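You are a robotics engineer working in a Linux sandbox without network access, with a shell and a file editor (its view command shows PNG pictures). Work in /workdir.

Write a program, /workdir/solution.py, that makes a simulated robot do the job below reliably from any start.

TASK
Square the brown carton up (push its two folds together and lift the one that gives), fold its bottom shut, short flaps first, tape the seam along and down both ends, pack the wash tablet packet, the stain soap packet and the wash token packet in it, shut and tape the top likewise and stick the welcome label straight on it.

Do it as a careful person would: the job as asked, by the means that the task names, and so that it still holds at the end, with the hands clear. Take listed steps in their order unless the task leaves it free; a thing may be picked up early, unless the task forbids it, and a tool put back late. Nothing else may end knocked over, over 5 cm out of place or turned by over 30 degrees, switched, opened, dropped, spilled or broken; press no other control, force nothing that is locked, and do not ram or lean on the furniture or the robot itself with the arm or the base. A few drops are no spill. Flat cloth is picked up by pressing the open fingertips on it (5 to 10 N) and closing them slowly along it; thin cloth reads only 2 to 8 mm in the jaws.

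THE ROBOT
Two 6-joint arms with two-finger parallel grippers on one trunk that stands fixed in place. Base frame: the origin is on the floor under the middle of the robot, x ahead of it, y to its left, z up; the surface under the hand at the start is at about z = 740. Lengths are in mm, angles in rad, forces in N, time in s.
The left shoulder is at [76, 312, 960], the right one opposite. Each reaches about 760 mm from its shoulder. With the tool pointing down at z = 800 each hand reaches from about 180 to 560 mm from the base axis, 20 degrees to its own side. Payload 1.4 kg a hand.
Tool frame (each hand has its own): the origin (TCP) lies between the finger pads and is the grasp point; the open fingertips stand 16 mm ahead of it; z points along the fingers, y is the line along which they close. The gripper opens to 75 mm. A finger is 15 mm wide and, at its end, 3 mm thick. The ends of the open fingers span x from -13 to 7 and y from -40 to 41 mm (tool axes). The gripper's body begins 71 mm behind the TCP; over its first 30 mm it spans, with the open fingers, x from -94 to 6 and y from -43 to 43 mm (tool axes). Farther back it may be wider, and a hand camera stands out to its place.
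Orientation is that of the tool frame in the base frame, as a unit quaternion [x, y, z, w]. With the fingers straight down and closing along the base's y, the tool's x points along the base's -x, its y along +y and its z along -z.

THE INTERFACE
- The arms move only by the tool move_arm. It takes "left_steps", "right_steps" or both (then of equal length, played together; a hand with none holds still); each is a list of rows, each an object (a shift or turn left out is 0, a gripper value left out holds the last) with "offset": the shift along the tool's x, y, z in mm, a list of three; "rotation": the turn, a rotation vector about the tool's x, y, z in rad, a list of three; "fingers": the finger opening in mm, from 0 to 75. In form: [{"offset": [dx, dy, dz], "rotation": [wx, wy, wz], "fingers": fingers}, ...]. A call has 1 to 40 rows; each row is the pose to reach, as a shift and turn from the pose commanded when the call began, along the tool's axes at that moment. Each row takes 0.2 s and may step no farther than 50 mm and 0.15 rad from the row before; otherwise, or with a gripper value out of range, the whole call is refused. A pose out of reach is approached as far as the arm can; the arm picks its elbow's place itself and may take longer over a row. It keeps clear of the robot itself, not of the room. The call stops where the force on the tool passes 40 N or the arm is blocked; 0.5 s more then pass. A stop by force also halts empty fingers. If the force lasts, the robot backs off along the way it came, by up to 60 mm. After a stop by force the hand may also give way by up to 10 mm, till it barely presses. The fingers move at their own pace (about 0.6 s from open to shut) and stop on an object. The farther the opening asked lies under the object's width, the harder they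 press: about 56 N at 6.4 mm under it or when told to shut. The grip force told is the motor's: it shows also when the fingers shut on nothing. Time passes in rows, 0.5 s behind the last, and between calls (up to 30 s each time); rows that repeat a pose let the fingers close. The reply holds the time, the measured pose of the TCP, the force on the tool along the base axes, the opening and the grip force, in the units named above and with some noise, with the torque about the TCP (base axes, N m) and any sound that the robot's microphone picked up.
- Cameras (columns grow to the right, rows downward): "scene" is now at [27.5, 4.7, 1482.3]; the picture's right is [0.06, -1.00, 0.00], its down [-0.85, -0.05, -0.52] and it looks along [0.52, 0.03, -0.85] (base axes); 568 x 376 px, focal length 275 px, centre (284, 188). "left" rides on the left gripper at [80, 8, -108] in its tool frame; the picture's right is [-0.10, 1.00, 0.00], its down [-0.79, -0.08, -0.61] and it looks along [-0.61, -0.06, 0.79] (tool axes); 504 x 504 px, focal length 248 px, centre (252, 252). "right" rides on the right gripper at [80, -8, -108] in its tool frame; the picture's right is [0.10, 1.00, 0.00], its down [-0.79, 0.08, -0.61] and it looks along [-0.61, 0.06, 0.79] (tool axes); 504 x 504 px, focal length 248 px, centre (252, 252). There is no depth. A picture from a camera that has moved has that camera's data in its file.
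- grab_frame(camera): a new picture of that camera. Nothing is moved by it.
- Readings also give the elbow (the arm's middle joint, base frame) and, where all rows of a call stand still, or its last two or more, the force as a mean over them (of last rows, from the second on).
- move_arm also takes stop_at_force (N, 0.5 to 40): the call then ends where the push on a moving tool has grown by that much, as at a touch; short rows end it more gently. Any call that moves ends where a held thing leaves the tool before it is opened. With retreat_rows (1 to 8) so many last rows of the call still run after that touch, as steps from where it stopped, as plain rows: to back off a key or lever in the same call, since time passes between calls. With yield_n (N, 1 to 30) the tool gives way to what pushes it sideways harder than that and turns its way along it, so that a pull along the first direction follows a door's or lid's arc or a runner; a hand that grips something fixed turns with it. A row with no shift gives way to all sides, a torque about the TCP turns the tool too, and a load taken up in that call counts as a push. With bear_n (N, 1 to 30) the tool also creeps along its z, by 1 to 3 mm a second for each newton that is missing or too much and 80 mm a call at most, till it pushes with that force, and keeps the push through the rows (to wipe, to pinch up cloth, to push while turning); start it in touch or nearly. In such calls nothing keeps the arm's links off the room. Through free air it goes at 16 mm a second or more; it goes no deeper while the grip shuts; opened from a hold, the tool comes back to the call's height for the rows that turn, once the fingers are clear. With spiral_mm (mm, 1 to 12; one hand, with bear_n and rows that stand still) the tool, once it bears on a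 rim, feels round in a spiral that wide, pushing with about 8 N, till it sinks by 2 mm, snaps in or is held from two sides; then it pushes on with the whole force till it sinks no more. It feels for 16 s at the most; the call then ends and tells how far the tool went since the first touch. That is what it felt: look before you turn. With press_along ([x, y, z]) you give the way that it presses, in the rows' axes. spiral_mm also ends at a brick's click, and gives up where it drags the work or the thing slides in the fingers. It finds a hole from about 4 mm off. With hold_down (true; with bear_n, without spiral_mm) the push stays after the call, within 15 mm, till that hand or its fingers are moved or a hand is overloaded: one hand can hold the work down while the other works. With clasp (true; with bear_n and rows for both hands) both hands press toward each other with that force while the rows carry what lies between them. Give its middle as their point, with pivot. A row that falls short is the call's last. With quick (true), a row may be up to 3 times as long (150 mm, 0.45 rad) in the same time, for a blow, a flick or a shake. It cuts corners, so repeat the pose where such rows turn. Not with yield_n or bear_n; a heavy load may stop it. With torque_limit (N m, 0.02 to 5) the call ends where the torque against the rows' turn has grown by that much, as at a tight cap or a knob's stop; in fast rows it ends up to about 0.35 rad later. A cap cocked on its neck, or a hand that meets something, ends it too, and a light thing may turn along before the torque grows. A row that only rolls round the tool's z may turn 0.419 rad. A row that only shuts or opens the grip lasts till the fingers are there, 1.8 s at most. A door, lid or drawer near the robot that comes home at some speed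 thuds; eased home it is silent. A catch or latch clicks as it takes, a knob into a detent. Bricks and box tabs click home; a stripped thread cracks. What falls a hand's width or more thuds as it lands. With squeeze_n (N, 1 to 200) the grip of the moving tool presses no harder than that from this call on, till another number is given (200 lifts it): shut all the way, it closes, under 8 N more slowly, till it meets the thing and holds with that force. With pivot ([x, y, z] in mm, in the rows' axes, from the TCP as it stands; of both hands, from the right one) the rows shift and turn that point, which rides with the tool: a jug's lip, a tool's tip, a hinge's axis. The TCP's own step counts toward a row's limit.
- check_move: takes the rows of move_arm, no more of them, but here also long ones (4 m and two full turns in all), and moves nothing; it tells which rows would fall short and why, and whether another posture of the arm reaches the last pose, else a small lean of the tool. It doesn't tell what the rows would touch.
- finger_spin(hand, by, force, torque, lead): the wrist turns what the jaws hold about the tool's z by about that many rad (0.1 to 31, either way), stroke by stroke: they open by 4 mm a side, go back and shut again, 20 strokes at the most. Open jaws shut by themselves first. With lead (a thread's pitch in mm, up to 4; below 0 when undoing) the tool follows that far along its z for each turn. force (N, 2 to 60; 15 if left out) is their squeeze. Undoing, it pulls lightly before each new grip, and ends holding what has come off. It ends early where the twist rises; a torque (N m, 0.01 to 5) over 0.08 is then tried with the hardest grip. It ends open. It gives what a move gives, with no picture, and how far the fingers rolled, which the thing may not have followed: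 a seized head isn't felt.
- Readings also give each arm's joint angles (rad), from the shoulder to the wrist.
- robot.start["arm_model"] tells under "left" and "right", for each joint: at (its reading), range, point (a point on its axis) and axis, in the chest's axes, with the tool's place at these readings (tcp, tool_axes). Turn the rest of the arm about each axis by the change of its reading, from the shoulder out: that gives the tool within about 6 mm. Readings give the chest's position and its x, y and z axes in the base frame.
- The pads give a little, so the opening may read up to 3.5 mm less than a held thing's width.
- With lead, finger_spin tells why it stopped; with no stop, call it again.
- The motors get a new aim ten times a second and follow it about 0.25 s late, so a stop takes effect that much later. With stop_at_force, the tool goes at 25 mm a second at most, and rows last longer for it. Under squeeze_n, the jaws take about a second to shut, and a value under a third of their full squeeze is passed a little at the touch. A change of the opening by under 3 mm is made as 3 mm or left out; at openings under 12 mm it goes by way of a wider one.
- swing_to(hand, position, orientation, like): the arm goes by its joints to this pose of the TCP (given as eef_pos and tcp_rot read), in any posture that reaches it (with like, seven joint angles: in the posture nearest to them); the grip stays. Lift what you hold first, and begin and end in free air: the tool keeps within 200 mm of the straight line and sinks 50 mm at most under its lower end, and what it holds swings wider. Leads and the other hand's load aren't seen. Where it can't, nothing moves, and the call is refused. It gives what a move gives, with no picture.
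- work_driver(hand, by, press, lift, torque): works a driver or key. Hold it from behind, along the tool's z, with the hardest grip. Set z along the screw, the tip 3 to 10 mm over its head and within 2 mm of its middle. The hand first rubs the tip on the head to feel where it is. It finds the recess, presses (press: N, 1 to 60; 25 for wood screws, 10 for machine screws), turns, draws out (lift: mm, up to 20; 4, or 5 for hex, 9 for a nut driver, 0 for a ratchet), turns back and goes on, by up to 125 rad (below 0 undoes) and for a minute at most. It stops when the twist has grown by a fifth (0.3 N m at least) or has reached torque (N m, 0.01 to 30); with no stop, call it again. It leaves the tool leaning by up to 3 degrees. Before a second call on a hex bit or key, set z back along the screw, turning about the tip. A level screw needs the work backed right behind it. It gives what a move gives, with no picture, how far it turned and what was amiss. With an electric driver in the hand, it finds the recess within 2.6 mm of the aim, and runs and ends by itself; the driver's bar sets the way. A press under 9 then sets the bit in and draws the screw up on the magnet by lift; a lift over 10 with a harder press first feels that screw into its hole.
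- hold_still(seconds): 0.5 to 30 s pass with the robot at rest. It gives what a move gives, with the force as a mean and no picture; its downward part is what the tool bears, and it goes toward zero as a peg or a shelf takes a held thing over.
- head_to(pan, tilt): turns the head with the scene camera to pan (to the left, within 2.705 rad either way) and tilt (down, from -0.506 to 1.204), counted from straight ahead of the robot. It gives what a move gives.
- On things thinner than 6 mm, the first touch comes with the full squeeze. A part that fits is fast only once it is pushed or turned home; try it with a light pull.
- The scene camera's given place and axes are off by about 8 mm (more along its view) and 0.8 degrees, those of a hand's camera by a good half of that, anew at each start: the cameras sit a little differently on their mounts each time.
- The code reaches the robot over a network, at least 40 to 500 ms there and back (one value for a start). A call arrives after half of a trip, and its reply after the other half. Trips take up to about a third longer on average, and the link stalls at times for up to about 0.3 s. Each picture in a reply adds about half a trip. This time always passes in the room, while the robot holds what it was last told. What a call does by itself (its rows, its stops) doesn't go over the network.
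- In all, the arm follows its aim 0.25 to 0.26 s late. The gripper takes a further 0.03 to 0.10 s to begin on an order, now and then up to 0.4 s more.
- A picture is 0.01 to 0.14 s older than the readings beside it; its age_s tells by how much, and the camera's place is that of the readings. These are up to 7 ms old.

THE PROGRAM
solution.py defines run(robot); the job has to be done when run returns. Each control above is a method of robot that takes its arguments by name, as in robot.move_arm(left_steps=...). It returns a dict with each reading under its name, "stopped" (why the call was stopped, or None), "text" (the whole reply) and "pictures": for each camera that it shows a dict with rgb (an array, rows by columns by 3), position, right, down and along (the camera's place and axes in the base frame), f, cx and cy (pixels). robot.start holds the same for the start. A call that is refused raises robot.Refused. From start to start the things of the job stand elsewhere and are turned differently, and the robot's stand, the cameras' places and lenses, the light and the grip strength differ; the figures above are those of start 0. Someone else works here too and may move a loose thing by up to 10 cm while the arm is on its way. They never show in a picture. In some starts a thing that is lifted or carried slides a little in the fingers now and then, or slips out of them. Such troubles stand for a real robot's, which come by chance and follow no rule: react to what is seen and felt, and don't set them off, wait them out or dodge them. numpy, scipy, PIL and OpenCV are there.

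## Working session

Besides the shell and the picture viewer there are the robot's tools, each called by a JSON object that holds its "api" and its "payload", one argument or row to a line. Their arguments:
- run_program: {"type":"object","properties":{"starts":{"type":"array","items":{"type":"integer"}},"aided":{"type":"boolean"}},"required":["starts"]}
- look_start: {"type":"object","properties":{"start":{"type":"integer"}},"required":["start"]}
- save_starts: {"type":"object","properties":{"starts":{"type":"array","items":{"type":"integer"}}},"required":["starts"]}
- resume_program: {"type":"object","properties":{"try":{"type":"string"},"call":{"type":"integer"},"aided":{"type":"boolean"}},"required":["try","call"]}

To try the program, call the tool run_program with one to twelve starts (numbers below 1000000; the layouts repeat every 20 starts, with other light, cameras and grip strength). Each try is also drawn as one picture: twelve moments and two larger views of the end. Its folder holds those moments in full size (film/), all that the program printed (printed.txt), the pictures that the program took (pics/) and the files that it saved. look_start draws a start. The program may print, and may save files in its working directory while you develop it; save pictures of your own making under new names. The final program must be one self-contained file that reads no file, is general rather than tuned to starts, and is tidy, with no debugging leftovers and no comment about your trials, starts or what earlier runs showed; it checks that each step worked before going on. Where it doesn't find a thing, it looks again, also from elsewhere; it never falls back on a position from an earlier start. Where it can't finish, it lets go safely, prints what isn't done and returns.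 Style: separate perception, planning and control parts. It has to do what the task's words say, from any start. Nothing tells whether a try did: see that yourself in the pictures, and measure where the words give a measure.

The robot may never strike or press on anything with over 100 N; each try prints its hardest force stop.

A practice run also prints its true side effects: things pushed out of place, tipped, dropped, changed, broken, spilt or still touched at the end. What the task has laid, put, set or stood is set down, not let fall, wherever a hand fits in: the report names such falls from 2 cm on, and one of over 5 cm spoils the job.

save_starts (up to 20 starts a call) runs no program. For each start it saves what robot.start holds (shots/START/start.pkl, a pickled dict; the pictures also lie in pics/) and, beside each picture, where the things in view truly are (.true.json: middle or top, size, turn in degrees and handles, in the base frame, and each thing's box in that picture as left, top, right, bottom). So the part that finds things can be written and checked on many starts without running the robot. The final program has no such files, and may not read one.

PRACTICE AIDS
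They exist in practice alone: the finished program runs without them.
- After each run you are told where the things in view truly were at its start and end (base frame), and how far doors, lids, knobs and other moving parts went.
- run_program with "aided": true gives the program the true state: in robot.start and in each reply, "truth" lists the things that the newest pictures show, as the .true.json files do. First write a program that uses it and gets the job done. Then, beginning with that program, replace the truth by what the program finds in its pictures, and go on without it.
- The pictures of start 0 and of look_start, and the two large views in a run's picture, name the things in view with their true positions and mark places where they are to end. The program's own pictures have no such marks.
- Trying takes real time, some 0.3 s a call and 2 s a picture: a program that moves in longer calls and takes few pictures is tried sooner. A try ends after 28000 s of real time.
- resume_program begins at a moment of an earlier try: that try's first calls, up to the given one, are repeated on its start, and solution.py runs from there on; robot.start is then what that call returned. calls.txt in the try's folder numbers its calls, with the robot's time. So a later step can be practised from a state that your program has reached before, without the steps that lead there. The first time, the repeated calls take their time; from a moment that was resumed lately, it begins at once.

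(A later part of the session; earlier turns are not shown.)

View /tmp/a.png

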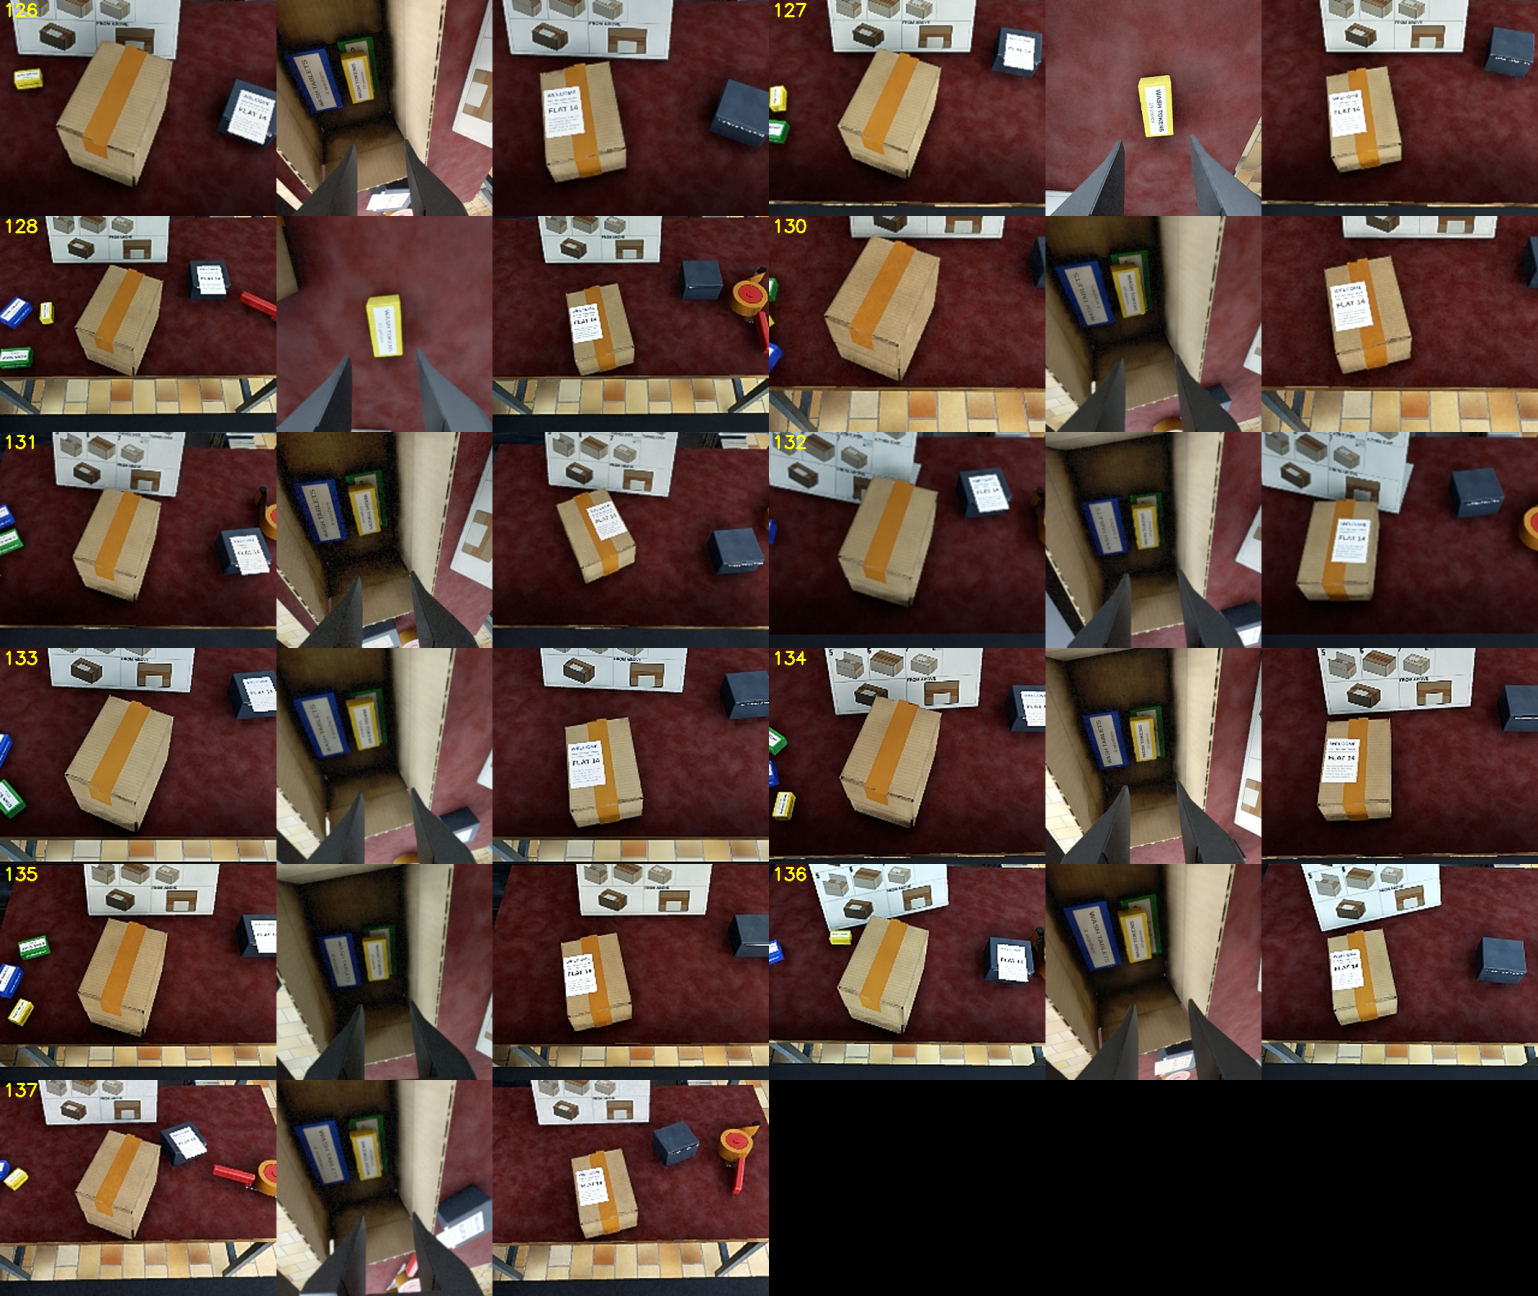

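```bash
cd /workdir/dev; cat last.py; cat base.py; cat /workdir/runs/136_start129/calls.txt | cut -c1-110 | head -120
```

```text
import cv2,glob,sys,os,numpy as np
# last.py run kind first count [stride]: pictures of one camera, counted from the end (negative) or start
run,kind,a,n=sys.argv[1],sys.argv[2],int(sys.argv[3]),int(sys.argv[4]); st=int(sys.argv[5]) if len(sys.argv)>5 else 1
d='/workdir/runs/'+run
F=sorted(glob.glob(d+'/pics/*.png'),key=lambda s:int(os.path.basename(s).split('_')[0]))
calls=[int(l.split()[0]) for l in open(d+'/calls.txt') if 'grab_frame' in l]; F=F[-len(calls):]
S=[(c,f) for c,f in zip(calls,F) if kind in os.path.basename(f)]
if a>0: a=next(i for i,(c,f) in enumerate(S) if c>=a)
I=[]
for c,f in S[a::st][:n]:
    i=cv2.imread(f); i=cv2.resize(i[60:310,90:470],(456,300)) if kind=='scene' else cv2.resize(i,(360,360))
    cv2.putText(i,str(c),(4,22),0,.7,(0,255,255),2); I.append(i)
k=3 if kind=='scene' else 4; I+=[I[0]*0]*(-len(I)%k)
cv2.imwrite('/tmp/a.png',np.vstack([np.hstack(I[i:i+k]) for i in range(0,len(I),k)]))
import glob,sys,pickle
exec(''.join(open(f).read() for f in sorted(glob.glob('/workdir/src/[a-y]_*.py')))+open('/workdir/dev/dbg.py').read()); DRY[0]=True
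def draw(view,blocks,behind=(),k=1,col=(0,255,0),im=None):
    if im is None: im=cv2.resize(view.raw[...,::-1],None,fx=k,fy=k,interpolation=cv2.INTER_CUBIC)
    o=Outline(view,view.pose,blocks,behind,2,spacing=4)
    for p,f in zip(o.pixels,o.free): cv2.circle(im,tuple(((p+.5)*k-.5).round().astype(int).tolist()),1 if k>1.5 else 0,col if f else (255,0,255),-1)
    return im
def mont(I,cols,f='/tmp/a.png'):
    h=max(i.shape[0] for i in I); w=max(i.shape[1] for i in I); I=[np.pad(i,((0,h-i.shape[0]),(0,w-i.shape[1]),(0,0))) for i in I]; I+=[I[0]*0]*(-len(I)%cols)
    cv2.imwrite(f,np.vstack([np.hstack(I[i:i+cols]) for i in range(0,len(I),cols)]))
def survey_data(st):
    d=pickle.load(open(sorted(glob.glob(f'/workdir/runs/*_start{st}/data.pkl'))[-1],'rb')); arms=[Arm('left'),Arm('right')]
    for a in arms: a.camera=d['mount'][a.name]
    d['truth']={**tdict(__import__('lay').truth(st).values()),**d['truth']}
    return d,arms
def views_of(d,arms,cam=np.eye(4)):
    V={'scene':[],'left':[],'right':[]}
    for s in d['shots']:
        for a in arms: a.q=s['q'][a.name]
        a=[a for a in arms if a.name==s['cam']]
        V[s['cam']].append(View(s['pic'],a[0].pose()@a[0].camera if a else told_pose(s['pic'])@cam,np.concatenate([a.hiding() for a in arms])))
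    return V
def true_blocks(t):
    T,W,_=carton_from_truth(t)
    return carton_blocks(T,W*DEG)+[Block(true_pose(v),v['size'],n) for n,v in t.items() if 'packet' in n]
import json
def pic(f):
    d=json.load(open(f.replace('.png','.json'))); d=d.get('camera',d) if isinstance(d.get('camera'),dict) else d
    return dict(d,rgb=cv2.imread(f)[...,::-1])
def view_of(job,f):
    c=job.control; p=pic(f); n=f.split('_')[-1][:-4]
    if n=='scene': return View(p,c.scene_camera,np.concatenate([a.hiding() for a in c.arms]))
    a=getattr(c,n); a.q=c.nominal[a].joints(told_pose(p)@inv(c.nominal[a].camera))
    return View(p,a.pose()@a.camera,np.concatenate([a.hiding() for a in c.arms]))
def ck_views(f):
    """job and the last views (scene, hands) taken with the arms as they stand at a checkpoint"""
    job=load_job(f,None)[0]; d=os.path.dirname(f); n=int(f.rsplit('_',1)[1][:-4]); c=job.control
    F=sorted(glob.glob(d+'/pics/*.png'),key=lambda s:int(os.path.basename(s).split('_')[0]))
    calls=[int(l.split()[0]) for l in open(d+'/calls.txt') if 'grab_frame' in l]; calls=calls[-len(F):]
    F=[p for p,k in zip(F[-len(calls):],calls) if k<=n]; i=max(k for k,p in enumerate(F) if 'scene' in p)
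    V=[view_of(job,p) for p in F[i:][::-1]][::-1]
    return job,V
class Replay(Fake):
    """kinematic robot that shows the pictures of an unaided try in their order"""
    def __init__(s,run):
        st=int(run.split('start')[1]); Fake.__init__(s,shot(st)); s.truth={}
        s.F=sorted(glob.glob('/workdir/runs/%s/pics/*.png'%run),key=lambda f:int(os.path.basename(f).split('_')[0]))[3:]
    def fresh(s): return {}
    def grab_frame(s,camera):
        f=s.F.pop(0); assert camera in os.path.basename(f),(camera,f)
        r=s.reply(); r['pictures'][camera]=pic(f); return r
def surveyed(run):
    f='/tmp/job_%s.pkl'%run
    if not os.path.exists(f):
        job=Job(Replay(run)); job.eyes.survey(); job.control.robot=None; job.control.reply={}
        Pk(open(f,'wb')).dump((job,0,{}))
    return load_job(f,None)[0]
def views3(job,run,n):
    c=job.control; d='/workdir/runs/%s/pics/%03d_'
    F=[d%(run,n)+'scene.png',d%(run,n+1)+'left.png',d%(run,n+2)+'right.png']
    for f in F[1:]: view_of(job,f)
    V=[view_of(job,f) for f in F]
    for v,k in zip(V,(None,c.left,c.right)): v.excess=c.excess[k]
    return V
1 0.8 s swing_to
2 3.0 s move_arm
3 3.8 s swing_to
4 6.6 s move_arm
5 7.9 s head_to
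6 7.9 s grab_frame
7 11.1 s move_arm
8 11.1 s grab_frame
9 13.0 s move_arm
10 13.1 s grab_frame
11 15.9 s move_arm
12 16.0 s grab_frame
13 18.1 s move_arm
14 18.1 s grab_frame
15 20.8 s move_arm
16 20.9 s grab_frame
17 23.1 s move_arm
18 23.1 s grab_frame
19 25.0 s move_arm
20 25.1 s grab_frame
21 28.7 s move_arm
22 28.8 s grab_frame
23 30.5 s move_arm
24 30.6 s grab_frame
25 32.9 s move_arm
26 33.0 s grab_frame
27 36.8 s move_arm
28 40.5 s move_arm
29 40.6 s grab_frame
30 42.8 s move_arm
31 42.9 s grab_frame
32 44.6 s move_arm
33 44.7 s grab_frame
34 48.4 s move_arm
35 48.5 s grab_frame
36 50.4 s move_arm
37 50.5 s grab_frame
38 52.5 s move_arm
39 52.6 s grab_frame
40 55.3 s move_arm
41 55.4 s grab_frame
42 57.4 s move_arm
43 57.5 s grab_frame
44 60.4 s move_arm
45 60.5 s grab_frame
46 62.3 s move_arm
47 62.4 s grab_frame
48 65.5 s move_arm
49 97.7 s move_arm
50 97.7 s grab_frame
51 97.9 s grab_frame
52 100.1 s move_arm
53 100.9 s move_arm
54 101.7 s move_arm
55 104.0 s move_arm
56 107.2 s move_arm
57 108.4 s move_arm
58 109.2 s move_arm
59 110.2 s move_arm
60 112.0 s move_arm
61 112.1 s grab_frame
62 112.2 s grab_frame
63 116.9 s move_arm
64 117.0 s grab_frame
65 117.1 s grab_frame
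66 119.4 s move_arm
67 120.2 s move_arm
68 121.0 s move_arm
69 121.8 s move_arm
70 123.8 s move_arm
71 125.8 s move_arm
72 127.0 s move_arm
73 128.2 s move_arm
74 129.2 s move_arm
75 131.0 s move_arm
76 131.0 s grab_frame
77 131.2 s grab_frame
78 131.8 s grab_frame
79 135.7 s move_arm
80 138.3 s move_arm
81 138.4 s grab_frame
82 138.6 s grab_frame
83 138.7 s grab_frame
84 141.8 s move_arm
85 142.7 s move_arm
86 143.9 s move_arm
87 145.1 s move_arm
88 146.5 s move_arm
89 147.3 s move_arm
90 148.3 s move_arm
91 149.1 s move_arm
92 150.1 s move_arm
93 151.2 s move_arm
94 152.2 s move_arm
95 153.2 s move_arm
96 154.3 s move_arm
97 155.1 s move_arm
98 156.5 s move_arm
99 157.9 s move_arm
100 159.5 s move_arm
101 161.1 s move_arm
102 162.7 s move_arm
103 164.3 s move_arm
104 165.7 s move_arm
105 167.1 s move_arm
106 168.2 s move_arm
107 169.4 s move_arm
108 170.6 s move_arm
109 172.0 s move_arm
110 173.6 s move_arm
111 175.8 s move_arm
112 178.1 s move_arm
113 178.1 s grab_frame
114 178.3 s grab_frame
115 178.4 s grab_frame
116 182.4 s grab_frame
117 186.8 s move_arm
118 186.9 s grab_frame
119 187.0 s grab_frame
120 189.0 s move_arm
```

View /workdir/runs/136_start129/film.png

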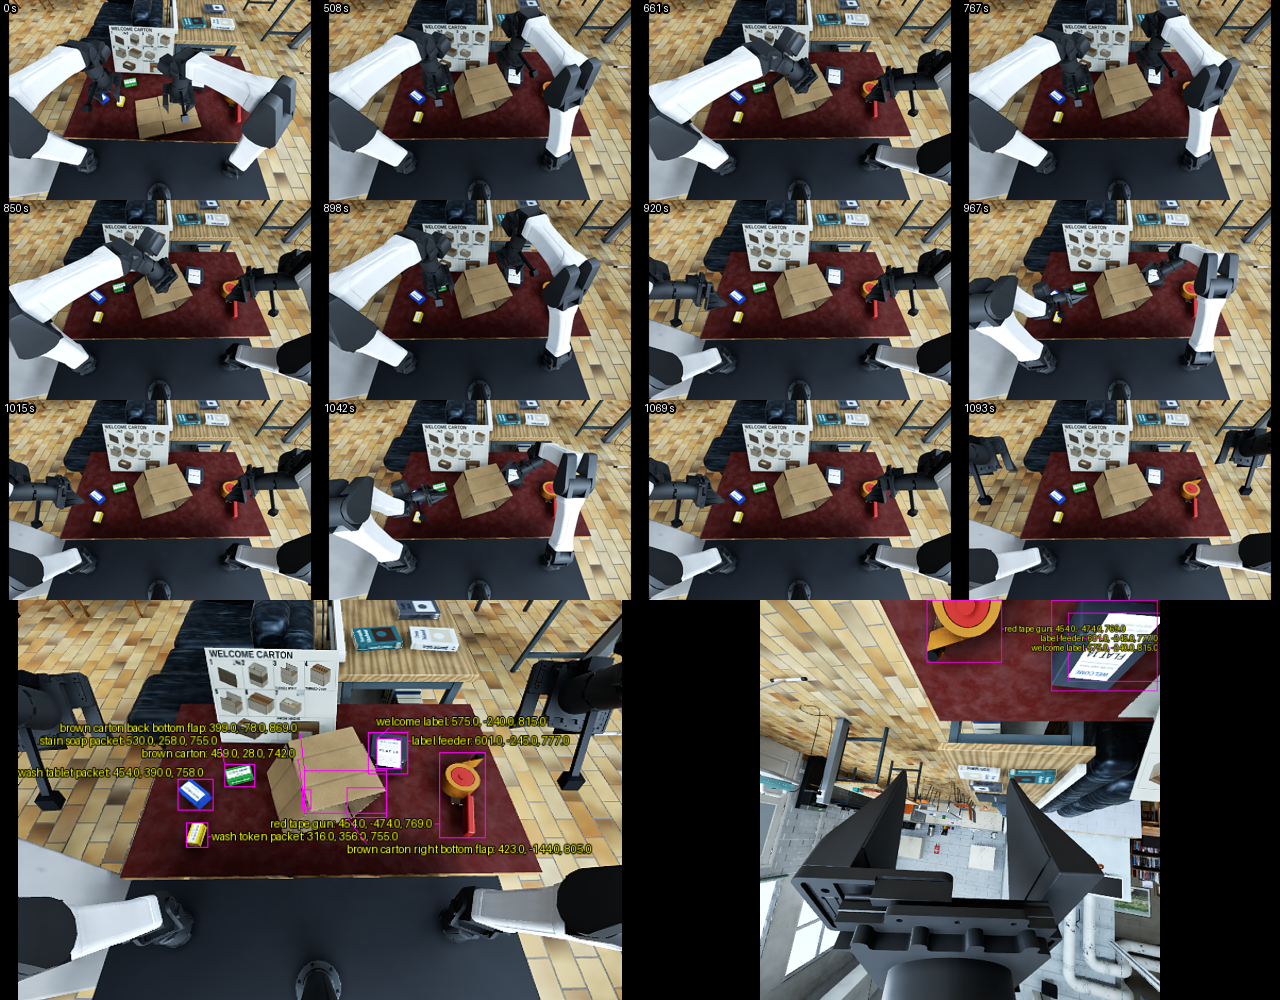

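```bash
cd /workdir/src; wc -l *; cat s_carton.py
```

```text
   147 a_geometry.py
   133 b_arm.py
   164 c_things.py
   189 d_outlines.py
    73 e_calibration.py
   245 f_finders.py
    86 g_checks.py
   255 h_planning.py
   337 i_moves.py
   135 j_stations.py
   196 m_control.py
    85 n_stroke.py
   135 p_eyes.py
   131 r_job.py
   363 s_carton.py
    68 t_packets.py
   101 u_tape.py
   111 v_label.py
    82 w_run.py
  3036 total
BENT = 35 * DEG        # a long flap that leans in this far can be pressed flat from above


class CartonWork(Worker):
    """Squaring, turning and folding the carton."""
    fold_height = 5.8       # over the table: the fingertip has to meet the fold's edge, neither under nor over it

    def slide(self, goal, load):
        """Press on the flat or shut carton with both hands and slide it to a place, or some of the way."""
        carton = self.carton

        def plan(pose):
            route = slide_route(carton, pose, goal, self.around(carton), self.scene.table)
            route = route[:max(3, np.searchsorted(np.maximum.accumulate(gap_between(pose, route)[1]), 50 * DEG))]
            moves = max(sliding_moves(self.arms, carton, route), key=lambda pair: self.mark(pair, HERE, carton))
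            return self.ways(moves, HERE, carton)

        paths = self.approach(carton, plan)
        self.control.follow(part(paths, 1), 10)
        self.control.follow({arm: dragging(arm, path[1:-1], load) for arm, path in paths.items()}, 10)
        self.control.lift(self.arms)
        self.scene.poses[carton] = ridden(self.scene.poses[carton], paths, 1, -2)
        self.eyes.confirm(carton, self.arms)

    def slide_flat(self):
        """Slide the flat carton to where both hands can get at its folds."""
        carton, goal = self.carton, self.stations.flat
        for _ in range(6):
            pose = self.scene.poses[carton]
            near = np.less(gap_between(pose, goal), (45, 0.2)).all()
            if near and self.mark(squaring_moves(self.arms), pose, carton) > 0:
                return
            self.slide(goal, 6)

    def square_up(self):
        """Open the flat carton into a tube."""
        for _ in range(7):
            if self.carton.flat():
                self.slide_flat()
            if self.carton.shape[0] >= 58 * DEG:
                return
            self.lift_fold()
            self.eyes.tell_stance(flat_or_open)
        raise Trouble("the carton does not open")

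    def lift_fold(self):
        """Push the two folds together, lift the one that gives, and take it so far over that the tube stays open."""
        carton, control, (left, right) = self.carton, self.control, self.arms
        corner = carton.shape[0]
        paths = self.approach(carton, lambda pose: self.ways(squaring_moves(self.arms, corner), pose, carton))
        pose, angles, lifting = self.scene.poses[carton], squaring_angles(corner), Contact(right)
        outward, hinge = pose[:3, 0], carry(pose, [(LONG - SHORT * np.cos(corner)) / 2, 0, 0])
        control.follow(part(paths, 1), 10)
        control.follow({arm: arm.pressing(path[1], -3 * EZ) for arm, path in paths.items()}, 6)
        bar = shift(0, 0, left.tip()[2] - TABLE) @ paths[left][3]
        arc = shift(0, 0, right.tip()[2] - TABLE + self.fold_height - 3) @ paths[right][3:]
        barring = shift(14 * -outward + 3 * EZ) @ bar, shift(3 * EZ) @ bar, *[left.pressing(bar, -3 * EZ)] * 3
        for held, gap in zip(barring, (14, 10, 6, 2, -5)):
            control.follow({left: held, right: lifting.command(shift(gap * outward) @ arc[0])}, 6)
            lifting.learn(0.8 * (gap > 0))

        def push(k, force, rise=0.0, step=8.0):
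            slope = min(angles[k], 90 * DEG) / 2.5
            inward = -np.cos(slope) * outward - np.sin(slope) * EZ
            control.follow({left: left.pressing(bar, 0.7 * force * outward - 4 * EZ),
                            right: lifting.command(shift(0, 0, rise) @ arc[k], force * inward)}, step)
            lifting.learn(0.6 if angles[k] < 40 * DEG else 0.2)

        def overshot():
            return np.hypot((right.tip() - hinge) @ outward, right.tip()[2] - TABLE) < SHORT - 16

        def start_opening():
            """Lift the fold of the flat carton under a hard push; the folds come nearer to each other only if it opens.

            Returns by how much higher the fingertip should meet the fold if it does not.
            """
            for force in (3, 6, 9):
                push(0, force)
            if overshot():
                return -2.5
            shut = self.span()
            for force, rise in ((12, 4), (13, 12), (14, 22)):
                push(0, force, rise)
            for force in (14, 20):
                push(1, force)
                push(2, 9)
                if self.span() < shut - 3:
                    return -1.5 * overshot()
            return 2.0

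        higher = start_opening() if carton.flat() else 0.0
        if higher:
            push(0, 6, 4)
            push(0, 0, 4)
            self.fold_height = np.clip(self.fold_height + higher, 1, 11)
        else:
            for k in range(3 if carton.flat() else 0, len(angles)):
                push(k, np.interp(angles[k], np.array([30, 45, 60]) * DEG, [9, 5, 4]))
            for k in np.flatnonzero(angles > 70 * DEG)[-2::-1]:
                push(k, 0, step=12)
            carton.expect(corner=(75, 10))
        control.follow({arm: shift(-arm.side * 35 * outward + 25 * EZ) @ arm.pose() for arm in self.arms}, 10)
        self.scene.poses[carton] = pose @ shift(SHORT / 2 * (np.cos(carton.shape[0]) - np.cos(corner)), 0, 0)

    def clasping(self, start, goal, spin=0.0):
        """Each hand's mark and move for taking the carton from start to goal."""
        clasp = Clasp(self.carton, start, goal, spin)
        kinds = [clasp.holding_move] if spin else [clasp.holding_move, clasp.shoving_move]
        marked = [[(self.mark([move], HERE, self.carton), move) for move in (kind(arm) for kind in kinds)] for arm in self.arms]
        return zip(*(max(options, key=lambda option: option[0]) for options in marked))

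    def clasp(self, goal, spin=0.0):
        """Take the carton between both hands to a place, spinning it about the line between them."""
        carton, control, openings = self.carton, self.control, {}

        def plan(pose):
            _, moves = self.clasping(pose, goal, spin)
            openings.update({move.arm: move.opening for move in moves})
            return self.ways(moves, HERE, carton)

        def pressed(arm, which, force):
            tips = [place(paths[hand][which] @ TIP) for hand in (arm, arm.other)]
            return arm.pressing(paths[arm][which], force * unit(tips[1] - tips[0]) + EZ)

        def squeezing(which):
            return {arm: pressed(arm, which, squeeze) for arm in self.arms}

        paths = self.approach(carton, plan, openings)
        give = max(gap_between(pressed(arm, np.s_[:], 9), path)[0].max() for arm, path in paths.items())
        squeeze = 9 if spin else 9 * min(1, 45 / give)      # the robot halts an arm that trails its command too far
        control.follow(part(paths, 1), 15)
        control.settle(part(paths, 1), 3)
        control.follow(part(paths, 2), 8)
        control.follow(squeezing(2), 4)
        span = self.span()
        for some in np.array_split(np.arange(3, len(paths[self.left]) - 3), 1 + int(spin)):
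            control.follow(squeezing(some), 12, 0.08)
            if self.span() < span - 18:     # the fingertips have slipped off the walls
                control.follow({arm: shift(0, 0, np.array([0, 40])) @ shift(0, arm.side * 30, 0) @ path[some[-1]] for arm, path in paths.items()}, 10)
                return
        control.follow(squeezing(-3), 5)
        control.follow(part(paths, np.s_[-3:-1]), 6)
        control.follow(part(paths, -1), 15)
        self.scene.poses[carton] = goal

    def shift_shut(self, goal):
        """Take the shut carton to a place, or as far toward it as the hands can turn it at once."""
        carton, pose = self.carton, self.scene.poses[self.carton]
        stages = blend(pose, nearest_like(goal, pose), np.array([1, 0.7, 0.5, 0.3]))
        marks = np.array([sorted(next(self.clasping(pose, stage))) for stage in stages])
        best = np.minimum(marks, [0.0, 0.3]).sum(1).argmax()        # one hand with a good hold is enough
        if marks[best, 0] > HOPELESS:
            self.clasp(stages[best])
            self.eyes.confirm(carton, self.arms)

    def stand_up(self):
        """Tip the open tube so that its bottom flaps point up."""
        if self.carton.stance == "lying":
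            self.square_up()
            self.tip_up()
        self.eyes.tell_stance(open_tube)
        if self.carton.stance == "lying":
            raise Trouble("the carton did not stand up")

    def tip_up(self):
        """Lift the lying tube by its near upper flap, over its far edge, until it stands."""
        carton, control, station = self.carton, self.control, self.stations.crosswise["on flaps"]

        def move(pose, arm, goal):
            return tipping_move(arm, carton, tipped(carton, facing_right(pose), goal))

        def mark(way):
            detour = gap_between(way[1], station)[0]
            return self.mark([move(self.scene.poses[carton], *way)], HERE, carton) - detour / 300

        nearer = min(station[0, 3] - 315, inside(self.scene.table, place(station)) - 50)
        goals = shift(np.linspace(0, -nearer, 3), 0, 0) @ station
        arm, goal = max(itertools.product(self.arms, goals), key=mark)
        path = self.approach(carton, lambda pose: self.ways([move(pose, arm, goal)], HERE, carton), 44)[arm]
        level = np.flatnonzero(gap_between(path[0], path)[1] < 0.1)[-1]
        control.settle({arm: path[0]})
        control.follow({arm: path[1]}, 10)
        control.settle({arm: path[1]})
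        control.grip([arm], 20)
        control.follow({arm: path[2:level + 1]}, 8)
        control.grip([arm], 0, squeeze_n=200)
        carton.stance, carton.shape[0], self.scene.poses[carton] = "on flaps", np.pi - carton.shape[0], goal
        control.follow({arm: path[level:-1]}, 10, 0.06)
        control.grip([arm], 50)
        control.follow({arm: path[-1]})

    def turn_over(self):
        """Stand the carton on its taped bottom; if it slips in the hands, it may come to rest on an end wall first."""
        carton, station = self.carton, self.stations.flipping

        def ease(pose):
            return min(next(self.clasping(pose, nearest_like(station, pose), spin)))

        for _ in range(4):
            self.eyes.tell_stance(half_shut)
            if carton.stance == "on bottom":
                return
            spin = np.pi if carton.stance == "on flaps" else np.pi / 2
            for slack in (0.1, 0.3, 0.6, 1.0):
                if ease(self.scene.poses[carton]) > ease(station) - slack:
                    break
                self.shift_shut(station)
            self.clasp(nearest_like(station, self.scene.poses[carton]), spin)
        raise Trouble("the carton does not turn over")

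    def turn_by_flap(self, goal):
        """Take the carton to a place by one of its upright long flaps."""
        carton, control = self.carton, self.control

        def plan(pose):
            route = slide_route(carton, pose, nearest_like(goal, pose), self.around(carton), self.scene.table)
            moves = [flap_carrying_move(arm, carton, route) for arm in self.arms]
            return self.ways([max(moves, key=lambda move: self.mark([move], HERE, carton))], HERE, carton)

        (arm, path), = self.approach(carton, plan, 50).items()
        control.follow({arm: path[1]}, 12)
        control.settle({arm: path[1]})
        control.grip([arm], 0, squeeze_n=200)
        control.follow({arm: shift(0, 0, 3) @ path[1:-1]}, 12, 0.08)
        control.settle({arm: path[-2]})
        control.grip([arm], 50)
        control.follow({arm: path[-1]})
        self.scene.poses[carton] = path[-2] @ inv(path[1]) @ self.scene.poses[carton]
        self.eyes.locate(carton)

    def bring(self, goal, moves, facing):
        """See to it that the standing carton is near a station and that some moves can be done on it."""
        carton = self.carton
        for _ in range(4):
            pose = self.scene.poses[carton]
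            distance, angle = gap_between(pose, nearest_like(goal, pose))
            if distance < 40 and angle < 0.15 and (self.mark(moves, facing(pose) @ carton.middle(), carton)
                                                   > self.mark(moves, goal @ carton.middle(), carton) - 0.25):
                return
            if carton.shape[[1, 3]].max() < 20 * DEG:
                self.turn_by_flap(goal)
            else:
                self.shift_shut(goal)

    def crosswise(self):
        stance = self.carton.stance
        self.bring(self.stations.crosswise[stance], crosswise_moves(self.arms, stance), facing_right)

    def true_up(self):
        """Make the standing tube square, so that its short flaps fit between the long walls."""
        carton, control = self.carton, self.control

        def plan(pose):
            route = blend(facing_right(pose), self.stations.crosswise[carton.stance], np.linspace(0, 1, 4))
            return self.ways(truing_moves(self.arms, route, np.linspace(carton.shape[0], past_square, 4)), HERE, carton)

        for _ in range(4):
            skew = np.pi / 2 - carton.shape[0]
            if abs(skew) < 5.5 * DEG:
                return
            past_square = np.pi / 2 + np.clip(skew, -10 * DEG, 10 * DEG)
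            paths = self.approach(carton, plan, 50)
            control.follow(part(paths, 1), 12)
            control.settle(part(paths, 1))
            control.grip(self.arms, 0, squeeze_n=200)
            control.follow(part(paths, np.s_[2:-1]), 10, 0.08)
            control.settle(part(paths, -2), 2.5)
            control.grip(self.arms, 50)
            control.follow(part(paths, -1))
            self.scene.poses[carton] = nearest_like(self.stations.crosswise[carton.stance], self.scene.poses[carton])
            carton.expect(corner=(90, 8))
            self.eyes.locate(carton)

    def lengthwise(self):
        self.bring(self.stations.lengthwise[self.carton.stance], closing_moves(self.arms), facing_ahead)

    def fold_shut(self):
        """Fold the upper flaps in, the short ones first; each of them only if it still stands."""
        carton = self.carton
        if carton.shape[[2, 4]].min() < 45 * DEG:
            self.crosswise()
            if carton.stance == "on flaps":
                self.true_up()
            self.fold_short_flaps()
        for arm in self.arms:
            self.lengthwise()
            if carton.shape[self.long_flap(arm)] < BENT:
                self.fold_long_flap(arm)

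    def long_flap(self, arm):
        """The number in the carton's shape of the long flap on a hand's side."""
        return 1 if arm.side * self.scene.poses[self.carton][0, 0] > 0 else 3

    def fold_short_flaps(self):
        """Fold both short flaps in and pinch them to their walls, so that they spring back no higher than level."""
        carton, control = self.carton, self.control
        paths = self.approach_carton(short_flap_moves(self.arms), facing_right, 60)
        left_way = facing_right(self.scene.poses[carton])[:3, 0] * -1

        def deep(inset, up=0.0):
            return {arm: shift(arm.side * (18 - inset) * left_way + up * EZ) @ path[-1] for arm, path in paths.items()}

        control.follow(part(paths, 1), 10)
        control.settle(part(paths, 1), 3)
        control.follow(part(paths, np.s_[2:]), 6)
        control.follow(deep(10, -6), 2, fingers=dict.fromkeys(self.arms, (60, 40)), squeeze_n=15)
        control.follow(deep(3, -10), 2, fingers=dict.fromkeys(self.arms, (40, 30)))
        for opening in (18, 11, 32):
            control.grip(self.arms, opening)
        control.follow(deep(15), 4, fingers=dict.fromkeys(self.arms, (32, 55)), squeeze_n=200)
        control.follow(deep(15, 70), 8)
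        control.follow(deep(15, 125), 15)
        carton.expect(corner=(89, 3), long=(0, 4), short=(90, 12))
        self.eyes.locate(carton)
        if not short_flaps_in(self.eyes.views[0], facing_right(self.scene.poses[carton]) @ carton.middle()):
            carton.expect(short=(0, 20))
            raise Trouble("a short flap has not stayed down")

    def fold_long_flap(self, arm):
        """Bend the long flap on a hand's side deep in; it springs back about half way."""
        carton, control = self.carton, self.control
        paths = self.approach_carton(long_flap_moves(arm), facing_ahead)
        push, back, work = paths[arm], paths[arm.other], facing_ahead(self.scene.poses[carton]) @ carton.middle()
        outward, hinge = arm.side * work[:3, 1], carry(work, [0, arm.side * (SHORT + BOARD) / 2, LONG_HINGE])
        control.follow({arm: push[1], arm.other: blend(back[0], back[1], 0.9)}, 10)
        control.settle({arm: push[1], arm.other: back[1]}, 3)
        force, backing = 2.5, 1.0
        for _ in range(30):     # each hand pushes only square to the card, so that it does not slide on it
            inward, up = (hinge - arm.tip()) @ outward, (arm.tip() - hinge)[2]
            angle = np.arctan2(inward, up) + 12 * DEG
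            if angle > 99 * DEG or force > 11:
                break
            way, along = -np.cos(angle) * outward - np.sin(angle) * EZ, np.cos(angle) * EZ - np.sin(angle) * outward
            tip = hinge + np.clip(np.hypot(inward, up), np.interp(angle, [55 * DEG, 95 * DEG], [53, 44]), 55) * along
            hand = moved_to(blend(push[1], push[-1], np.clip(angle / (90 * DEG), 0, 1)), tip) @ inv(TIP)
            control.follow({arm: arm.pressing(hand, force * way),
                            arm.other: arm.other.pressing(back[1], (backing + 1.2 * force * np.cos(angle)) * outward - EZ)}, 7)
            force = max(force + 0.13 * (tip - arm.tip()) @ way, 0)
            backing += 0.1 * (place(back[1] @ TIP) - arm.other.tip()) @ outward
        control.follow({arm: shift(0, 0, 4) @ arm.pose(), arm.other: back[0]}, 8)
        control.follow({arm: [shift(y * outward + z * EZ) @ push[-1] for y, z in ((3, 25), (21, 55), (48, 85))]}, 10)
        flap = self.long_flap(arm)
        carton.shape[flap], carton.doubt[flap] = 48 * DEG, 10 * DEG
        self.eyes.confirm(carton, self.arms)
        if self.gauge_long_flap(arm) < BENT:
            raise Trouble("a long flap has not stayed bent")

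    def gauge_long_flap(self, arm):
        """Note how far the latest pictures show the long flap on a hand's side to be folded."""
        carton, flap = self.carton, self.long_flap(arm)
        behind = self.scene.outlines([carton])
        carton.shape[flap] = long_flap_fold(self.eyes.views, carton, self.scene.poses[carton], flap, behind)
        return carton.shape[flap]


def ridden(pose, paths, first, last):
    """Where a thing gets to that lies under the fingertips of both hands while they go along their paths."""
    def line(k):
        a, b = (place(path[k] @ TIP) for path in paths.values())
        return frame((a + b) / 2, EZ, b - a)
    return line(last) @ inv(line(first)) @ pose
```

```bash
cd /workdir/dev; python3 last.py 136_start129 scene 49 21; grep -n grab_frame /workdir/runs/136_start129/calls.txt | awk '{printf "%s@%s ", $1,$2}' | sed 's/[0-9]*://g' | cut -c1-1500; cat ../src/g_checks.py ../src/p_eyes.py
```

```text
6@7.9 8@11.1 10@13.1 12@16.0 14@18.1 16@20.9 18@23.1 20@25.1 22@28.8 24@30.6 26@33.0 29@40.6 31@42.9 33@44.7 35@48.5 37@50.5 39@52.6 41@55.4 43@57.5 45@60.5 47@62.4 50@97.7 51@97.9 61@112.1 62@112.2 64@117.0 65@117.1 76@131.0 77@131.2 78@131.8 81@138.4 82@138.6 83@138.7 113@178.1 114@178.3 115@178.4 116@182.4 118@186.9 119@187.0 132@211.5 133@211.8 134@212.0 135@216.1 136@216.2 137@216.3 138@217.8 141@224.5 142@224.6 145@235.4 146@235.5 147@235.7 149@240.6 150@240.7 162@264.4 163@264.5 164@264.6 165@268.6 167@272.2 168@272.4 180@288.1 181@288.3 182@288.4 184@293.1 185@293.2 193@305.6 194@305.8 195@305.9 197@310.5 198@310.6 209@325.2 210@325.3 211@325.4 213@330.2 214@330.3 225@344.7 226@344.9 227@345.0 230@351.4 231@351.5 232@351.6 235@357.9 236@358.1 237@358.2 240@364.5 241@364.6 242@364.7 245@371.1 246@371.2 247@371.4 250@377.7 251@377.8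 252@378.0 255@384.4 256@384.6 257@384.7 260@390.9 261@391.1 262@391.2 265@397.5 266@397.6 267@397.8 268@398.9 269@399.0 270@399.2 271@400.3 273@403.9 274@404.0 285@418.6 286@418.7 287@418.8 289@423.4 290@423.5 299@436.4 300@436.5 301@436.6 303@441.5 304@441.6 315@456.1 316@456.2 317@456.3 319@461.2 320@461.3 329@474.6 330@474.7 331@474.9 334@481.3 335@481.4 336@481.5 339@488.0 340@488.2 341@488.3 344@494.6 345@494.7 346@494.9 349@501.4 350@501.6 351@501.7 354@508.0 355@508.1 356@508.3 359@514.6 360@514.8 361@514.9 364@521.6 365@521.7 366@521.8 369@528.2 370@528.3 371@528.5 372@529.8 373@529.9 374@530.1 375@531.5 377@535.3 378@535.4 387@548.6
# ======================================================================================================================
# Perception: telling whether a step has worked
# ======================================================================================================================


def colour_share(views, points, colours, behind=()):
    """The greatest share of some points that has one of some colours, in any view that shows a good part of them."""
    found = [view.sample(coloured(view, colours), view.project(points))[view.shows(points, behind)] for view in views]
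    return max((shown.mean() for shown in found if len(shown) > len(points) / 3), default=0.0)


def gone(view, thing, pose, behind):
    """Whether bare table shows where a thing should be."""
    drawn = silhouette(view, thing.outline(pose)) & open_to_view(view, behind)
    return drawn.sum() > 40 and coloured(view, ["table"])[drawn].mean() > 0.4


def likeliest(views, shapes, table, behind, last):
    """Of some shapes that the carton may have, the one that fits the views best near its last place, and its pose."""
    fits = {shape: fit for shape in shapes if (fit := find(views, shape, table, behind, last))}
    if not fits:
        raise Trouble("the carton is not to be found")
    shape = max(fits, key=lambda shape: (gap_between(last, fits[shape][0])[0] < 200, fits[shape][2]))
    shape.reshape(fits[shape][1])
    return shape, fits[shape][0]


def flat_or_open(views, table, behind, last):
    """Shape and pose of the lying carton after a try at opening it. If it has hardly opened, it counts as flat."""
    shapes = Carton("lying", 6), Carton("lying", 50), Carton("lying", 75)
    for shape in shapes:
        shape.expect(corner=(shape.shape[0] / DEG, 6 if shape.flat() else 10))
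    shape, pose = likeliest(views, shapes, table, behind, last)
    return Carton() if shape.shape[0] < 6 * DEG else shape, pose


def open_tube(views, table, behind, last):
    """Shape and pose of the tube, which lies or stands; when it stands, its other corner is the one that counts."""
    shapes = Carton("lying", 70), Carton("on flaps", 104), Carton("on flaps", 118)
    for shape in shapes:
        shape.expect(corner=(shape.shape[0] / DEG, 10), long=(0, 4), short=(0, 4))
    return likeliest(views, shapes, table, behind, facing_right(last))


def short_flaps_in(view, middle):
    """Whether both short flaps lie level, bright against the gap between them. `middle` has y away from the camera."""
    def brightness(xs):
        points = carry(middle, [(x, y, SHORT_HINGE) for x in xs for y in (12, 22, 32, 42)])
        return np.median(view.sample(view.tones, view.project(points))[:, 0])

    return all(brightness(end * np.array([50, 58, 66])) - brightness(end * np.array([8, 14, 20])) > 0.25 for end in (1, -1))


def long_flap_fold(views, carton, pose, flap, behind):
    """The angle by which a long flap of the standing carton is folded in, judged by where its rim shows best."""
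    def support(angle):
        blocks = carton.outline(pose, (angle - carton.shape[flap]) * np.eye(5)[flap])
        own = blocks.pop(3 * flap - 2)
        rims = [Outline(view, view.pose, [own], blocks + behind, 3) for view in views]
        return sum((rim.likely.max(1) - 0.25) @ (rim.local[:, 2] > -0.4) for rim in rims)

    return max(np.arange(-12, 93, 4) * DEG, key=support)


def seam_taped(views, middle):
    """Whether tape lies on both long flaps all along the seam."""
    lines = [carry(middle, [(x, y, LONG_HINGE + 2) for x in np.linspace(-95, 95, 20)]) for y in (-8, 8)]
    return all(colour_share(views, line, ["tape"]) > 0.8 for line in lines)


def half_shut(views, table, behind, last):
    """Shape and pose of the carton with one taped end: on its open flaps, on an end wall or on its bottom."""
    on_flaps, on_end, on_bottom = shapes = Carton("on flaps", 90, 90), Carton("on end", 90, 90), Carton("on bottom", 90)
    on_bottom.expect(corner=(90, 4), long=(0, 4), short=(0, 4))
    shape, pose = likeliest(views, shapes, table, behind, facing_ahead(last))
    if shape is not on_end:
        shape = on_flaps if seam_taped(views, pose @ on_flaps.middle()) else on_bottom
    return shape, pose


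def shows_inside(view, packet, middle):
    """Whether a packet's colour shows through the mouth of the open carton."""
    mouth = silhouette(view, [Block(middle @ shift(0, 0, SHORT_HINGE), (LONG, SHORT, 1))])
    return np.sum(mouth & coloured(view, [packet.colours[0] + " in the carton"])) > 60


class Eyes:
    """Takes the pictures that perception needs and keeps the scene up to date."""

    def __init__(self, control, carton):
        self.control, self.scene, self.carton = control, control.scene, carton
        self.views = []         # those of the latest glance
        self.grip_bias = np.eye(4)

    def survey(self):
        """Look at the table from many postures, calibrate the arms and cameras by that, and find all things."""
        control, scene = self.control, self.scene
        self.stand_back(rest_pose, OPEN)
        control.note(control.robot.head_to(pan=0, tilt=1.05))
        overview = control.view()
        hand_views, postures = {arm: [] for arm in control.arms}, {arm: [] for arm in control.arms}
        for arm in control.arms:
            for q in survey_postures(arm, scene):
                control.travel(arm, arm.pose(q))
                hand_views[arm].append(control.view(arm))
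                postures[arm].append(arm.q)
            control.travel(arm, rest_pose(arm))
        for arm, views in {None: [overview], **hand_views}.items():
            control.excess[arm] = overexposure(views)
            for view in views:
                view.excess = control.excess[arm]
        camera, errors, agreement = calibrate([overview], hand_views, postures)
        if agreement < 0.25:
            raise Trouble("the cameras' pictures do not agree with each other")
        overview.put(overview.pose @ camera)
        for arm in control.arms:
            vars(arm).update(vars(adjusted(arm, errors[arm])))
            for view, q in zip(hand_views[arm], postures[arm]):
                view.put(arm.pose(q) @ arm.camera)
        views = hand_views[control.left] + hand_views[control.right]
        scene.table = find_table(overview)
        marks = {thing: find([overview], thing, scene.table) for thing in [self.carton] + PACKETS}
        common, camera, _ = level_frame(overview, views, {thing: found[0] for thing, found in marks.items() if found})
        for arm in control.arms:
            arm.base = common @ arm.base
        for view in views:
            view.put(common @ view.pose)
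        overview.put(common @ overview.pose @ camera)
        control.scene_camera, scene.table = overview.pose, find_table(overview)
        scene.unseen = scene.sides(scene.table[:, 1].min(), scene.table[:, 1].max())
        for thing in [LEAFLET, LABEL, GUN, self.carton] + PACKETS:
            if not self.update(thing, [overview] + views):
                raise Trouble("the %s is not to be found" % thing.name)

    def stand_back(self, where, opening=None):
        """Take both hands to their places; the higher one goes first, unless the other is in its way."""
        first, second = sorted(self.control.arms, key=lambda arm: -arm.tip()[2])
        for arm, excuses in ((first, [Trouble]), (second, []), (first, [])):
            if np.linalg.norm(place(where(arm)) - place(arm.pose())) > 40:
                with contextlib.suppress(*excuses):
                    self.control.travel(arm, where(arm), None if arm.holding else opening)

    def update(self, thing, views, within=np.inf):
        """Fit one thing to the views. False if they do not show it within some distance of where it was last."""
        scene = self.scene
        behind, last = scene.outlines([thing]), scene.poses.get(thing)
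        found = find(views, thing, scene.table, behind, last)
        if found and last is not None and gap_between(last, found[0])[0] > within:
            return False
        mark = found[2] if found else 1.5
        if thing in PACKETS and mark < 1.8:
            rolled = thing.rolled()
            near = None if last is None else shift(0, 0, rolled.level - thing.level) @ last
            better = find(views, rolled, scene.table, behind, near)
            if better and better[2] > mark + 0.15:
                found = better
                vars(thing).update(vars(rolled))
        if found:
            scene.poses[thing] = found[0]
            thing.reshape(found[1])
        return bool(found)

    def glance(self, thing, arms, within=150.0):
        """Look for a thing with the scene camera and with some hands, as they stand."""
        self.views = [self.control.view()] + [self.control.view(arm) for arm in arms]
        return self.update(thing, self.views, within)

    def view_held(self, arm, camera):
        """A view in which what a hand holds is not taken to hide itself."""
        thing, arm.holding = arm.holding, None
        view = self.control.view(camera)
        arm.holding = thing
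        return view

    def note_grip(self, arm):
        """See by how much a hand's camera misplaces a thing that has just been gripped."""
        self.grip_bias = camera_error(self.view_held(arm, arm), arm.holding.outline(arm.pose() @ inv(arm.grip)))

    def gauge_grip(self, arm):
        """See how the thing in a hand sits between its pads now."""
        views = [self.view_held(arm, None), self.view_held(arm, arm)]
        views[1].put(views[1].pose @ self.grip_bias)
        arm.grip = seen_grip(views, arm.holding, arm.pose(), arm.grip)

    def tell_stance(self, judge):
        """Find the carton, and let a judge (such as `half_shut`) tell its shape and which way up it is."""
        scene, carton = self.scene, self.carton
        self.stand_back(watch_pose)
        self.views = [self.control.view()] + [self.control.view(arm) for arm in self.control.arms]
        shape, scene.poses[carton] = judge(self.views, scene.table, scene.outlines([carton]), scene.poses[carton])
        vars(carton).update(vars(shape))

    def review(self):
        """Find anew the small things that are no longer where they were seen last. Returns them."""
        scene, view = self.scene, self.control.view()
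        moved = [thing for thing in PACKETS + [GUN] if thing in scene.poses and gone(view, thing, scene.poses[thing], scene.outlines([thing]))]
        for thing in moved:
            self.locate(thing)
        return moved

    def confirm(self, thing, arms):
        """Look again at a thing that has just been handled."""
        if not self.glance(thing, arms):
            self.locate(thing)

    def locate(self, thing):
        """Get the arms out of the way and find a thing; look from other places if that fails."""
        arms = [arm for arm in self.control.arms if not arm.holding]
        for where in (watch_pose, rest_pose) if thing is self.carton else (rest_pose, watch_pose):
            self.stand_back(where)
            if self.glance(thing, arms if where is watch_pose else [], np.inf):
                return self.scene.poses[thing]
        for arm in arms:
            for q in survey_postures(arm, self.scene, 3):
                self.control.travel(arm, arm.pose(q))
                if self.glance(thing, [arm], np.inf):
                    return self.scene.poses[thing]
            self.control.travel(arm, rest_pose(arm))
        raise Trouble("the %s is not to be found" % thing.name)
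```

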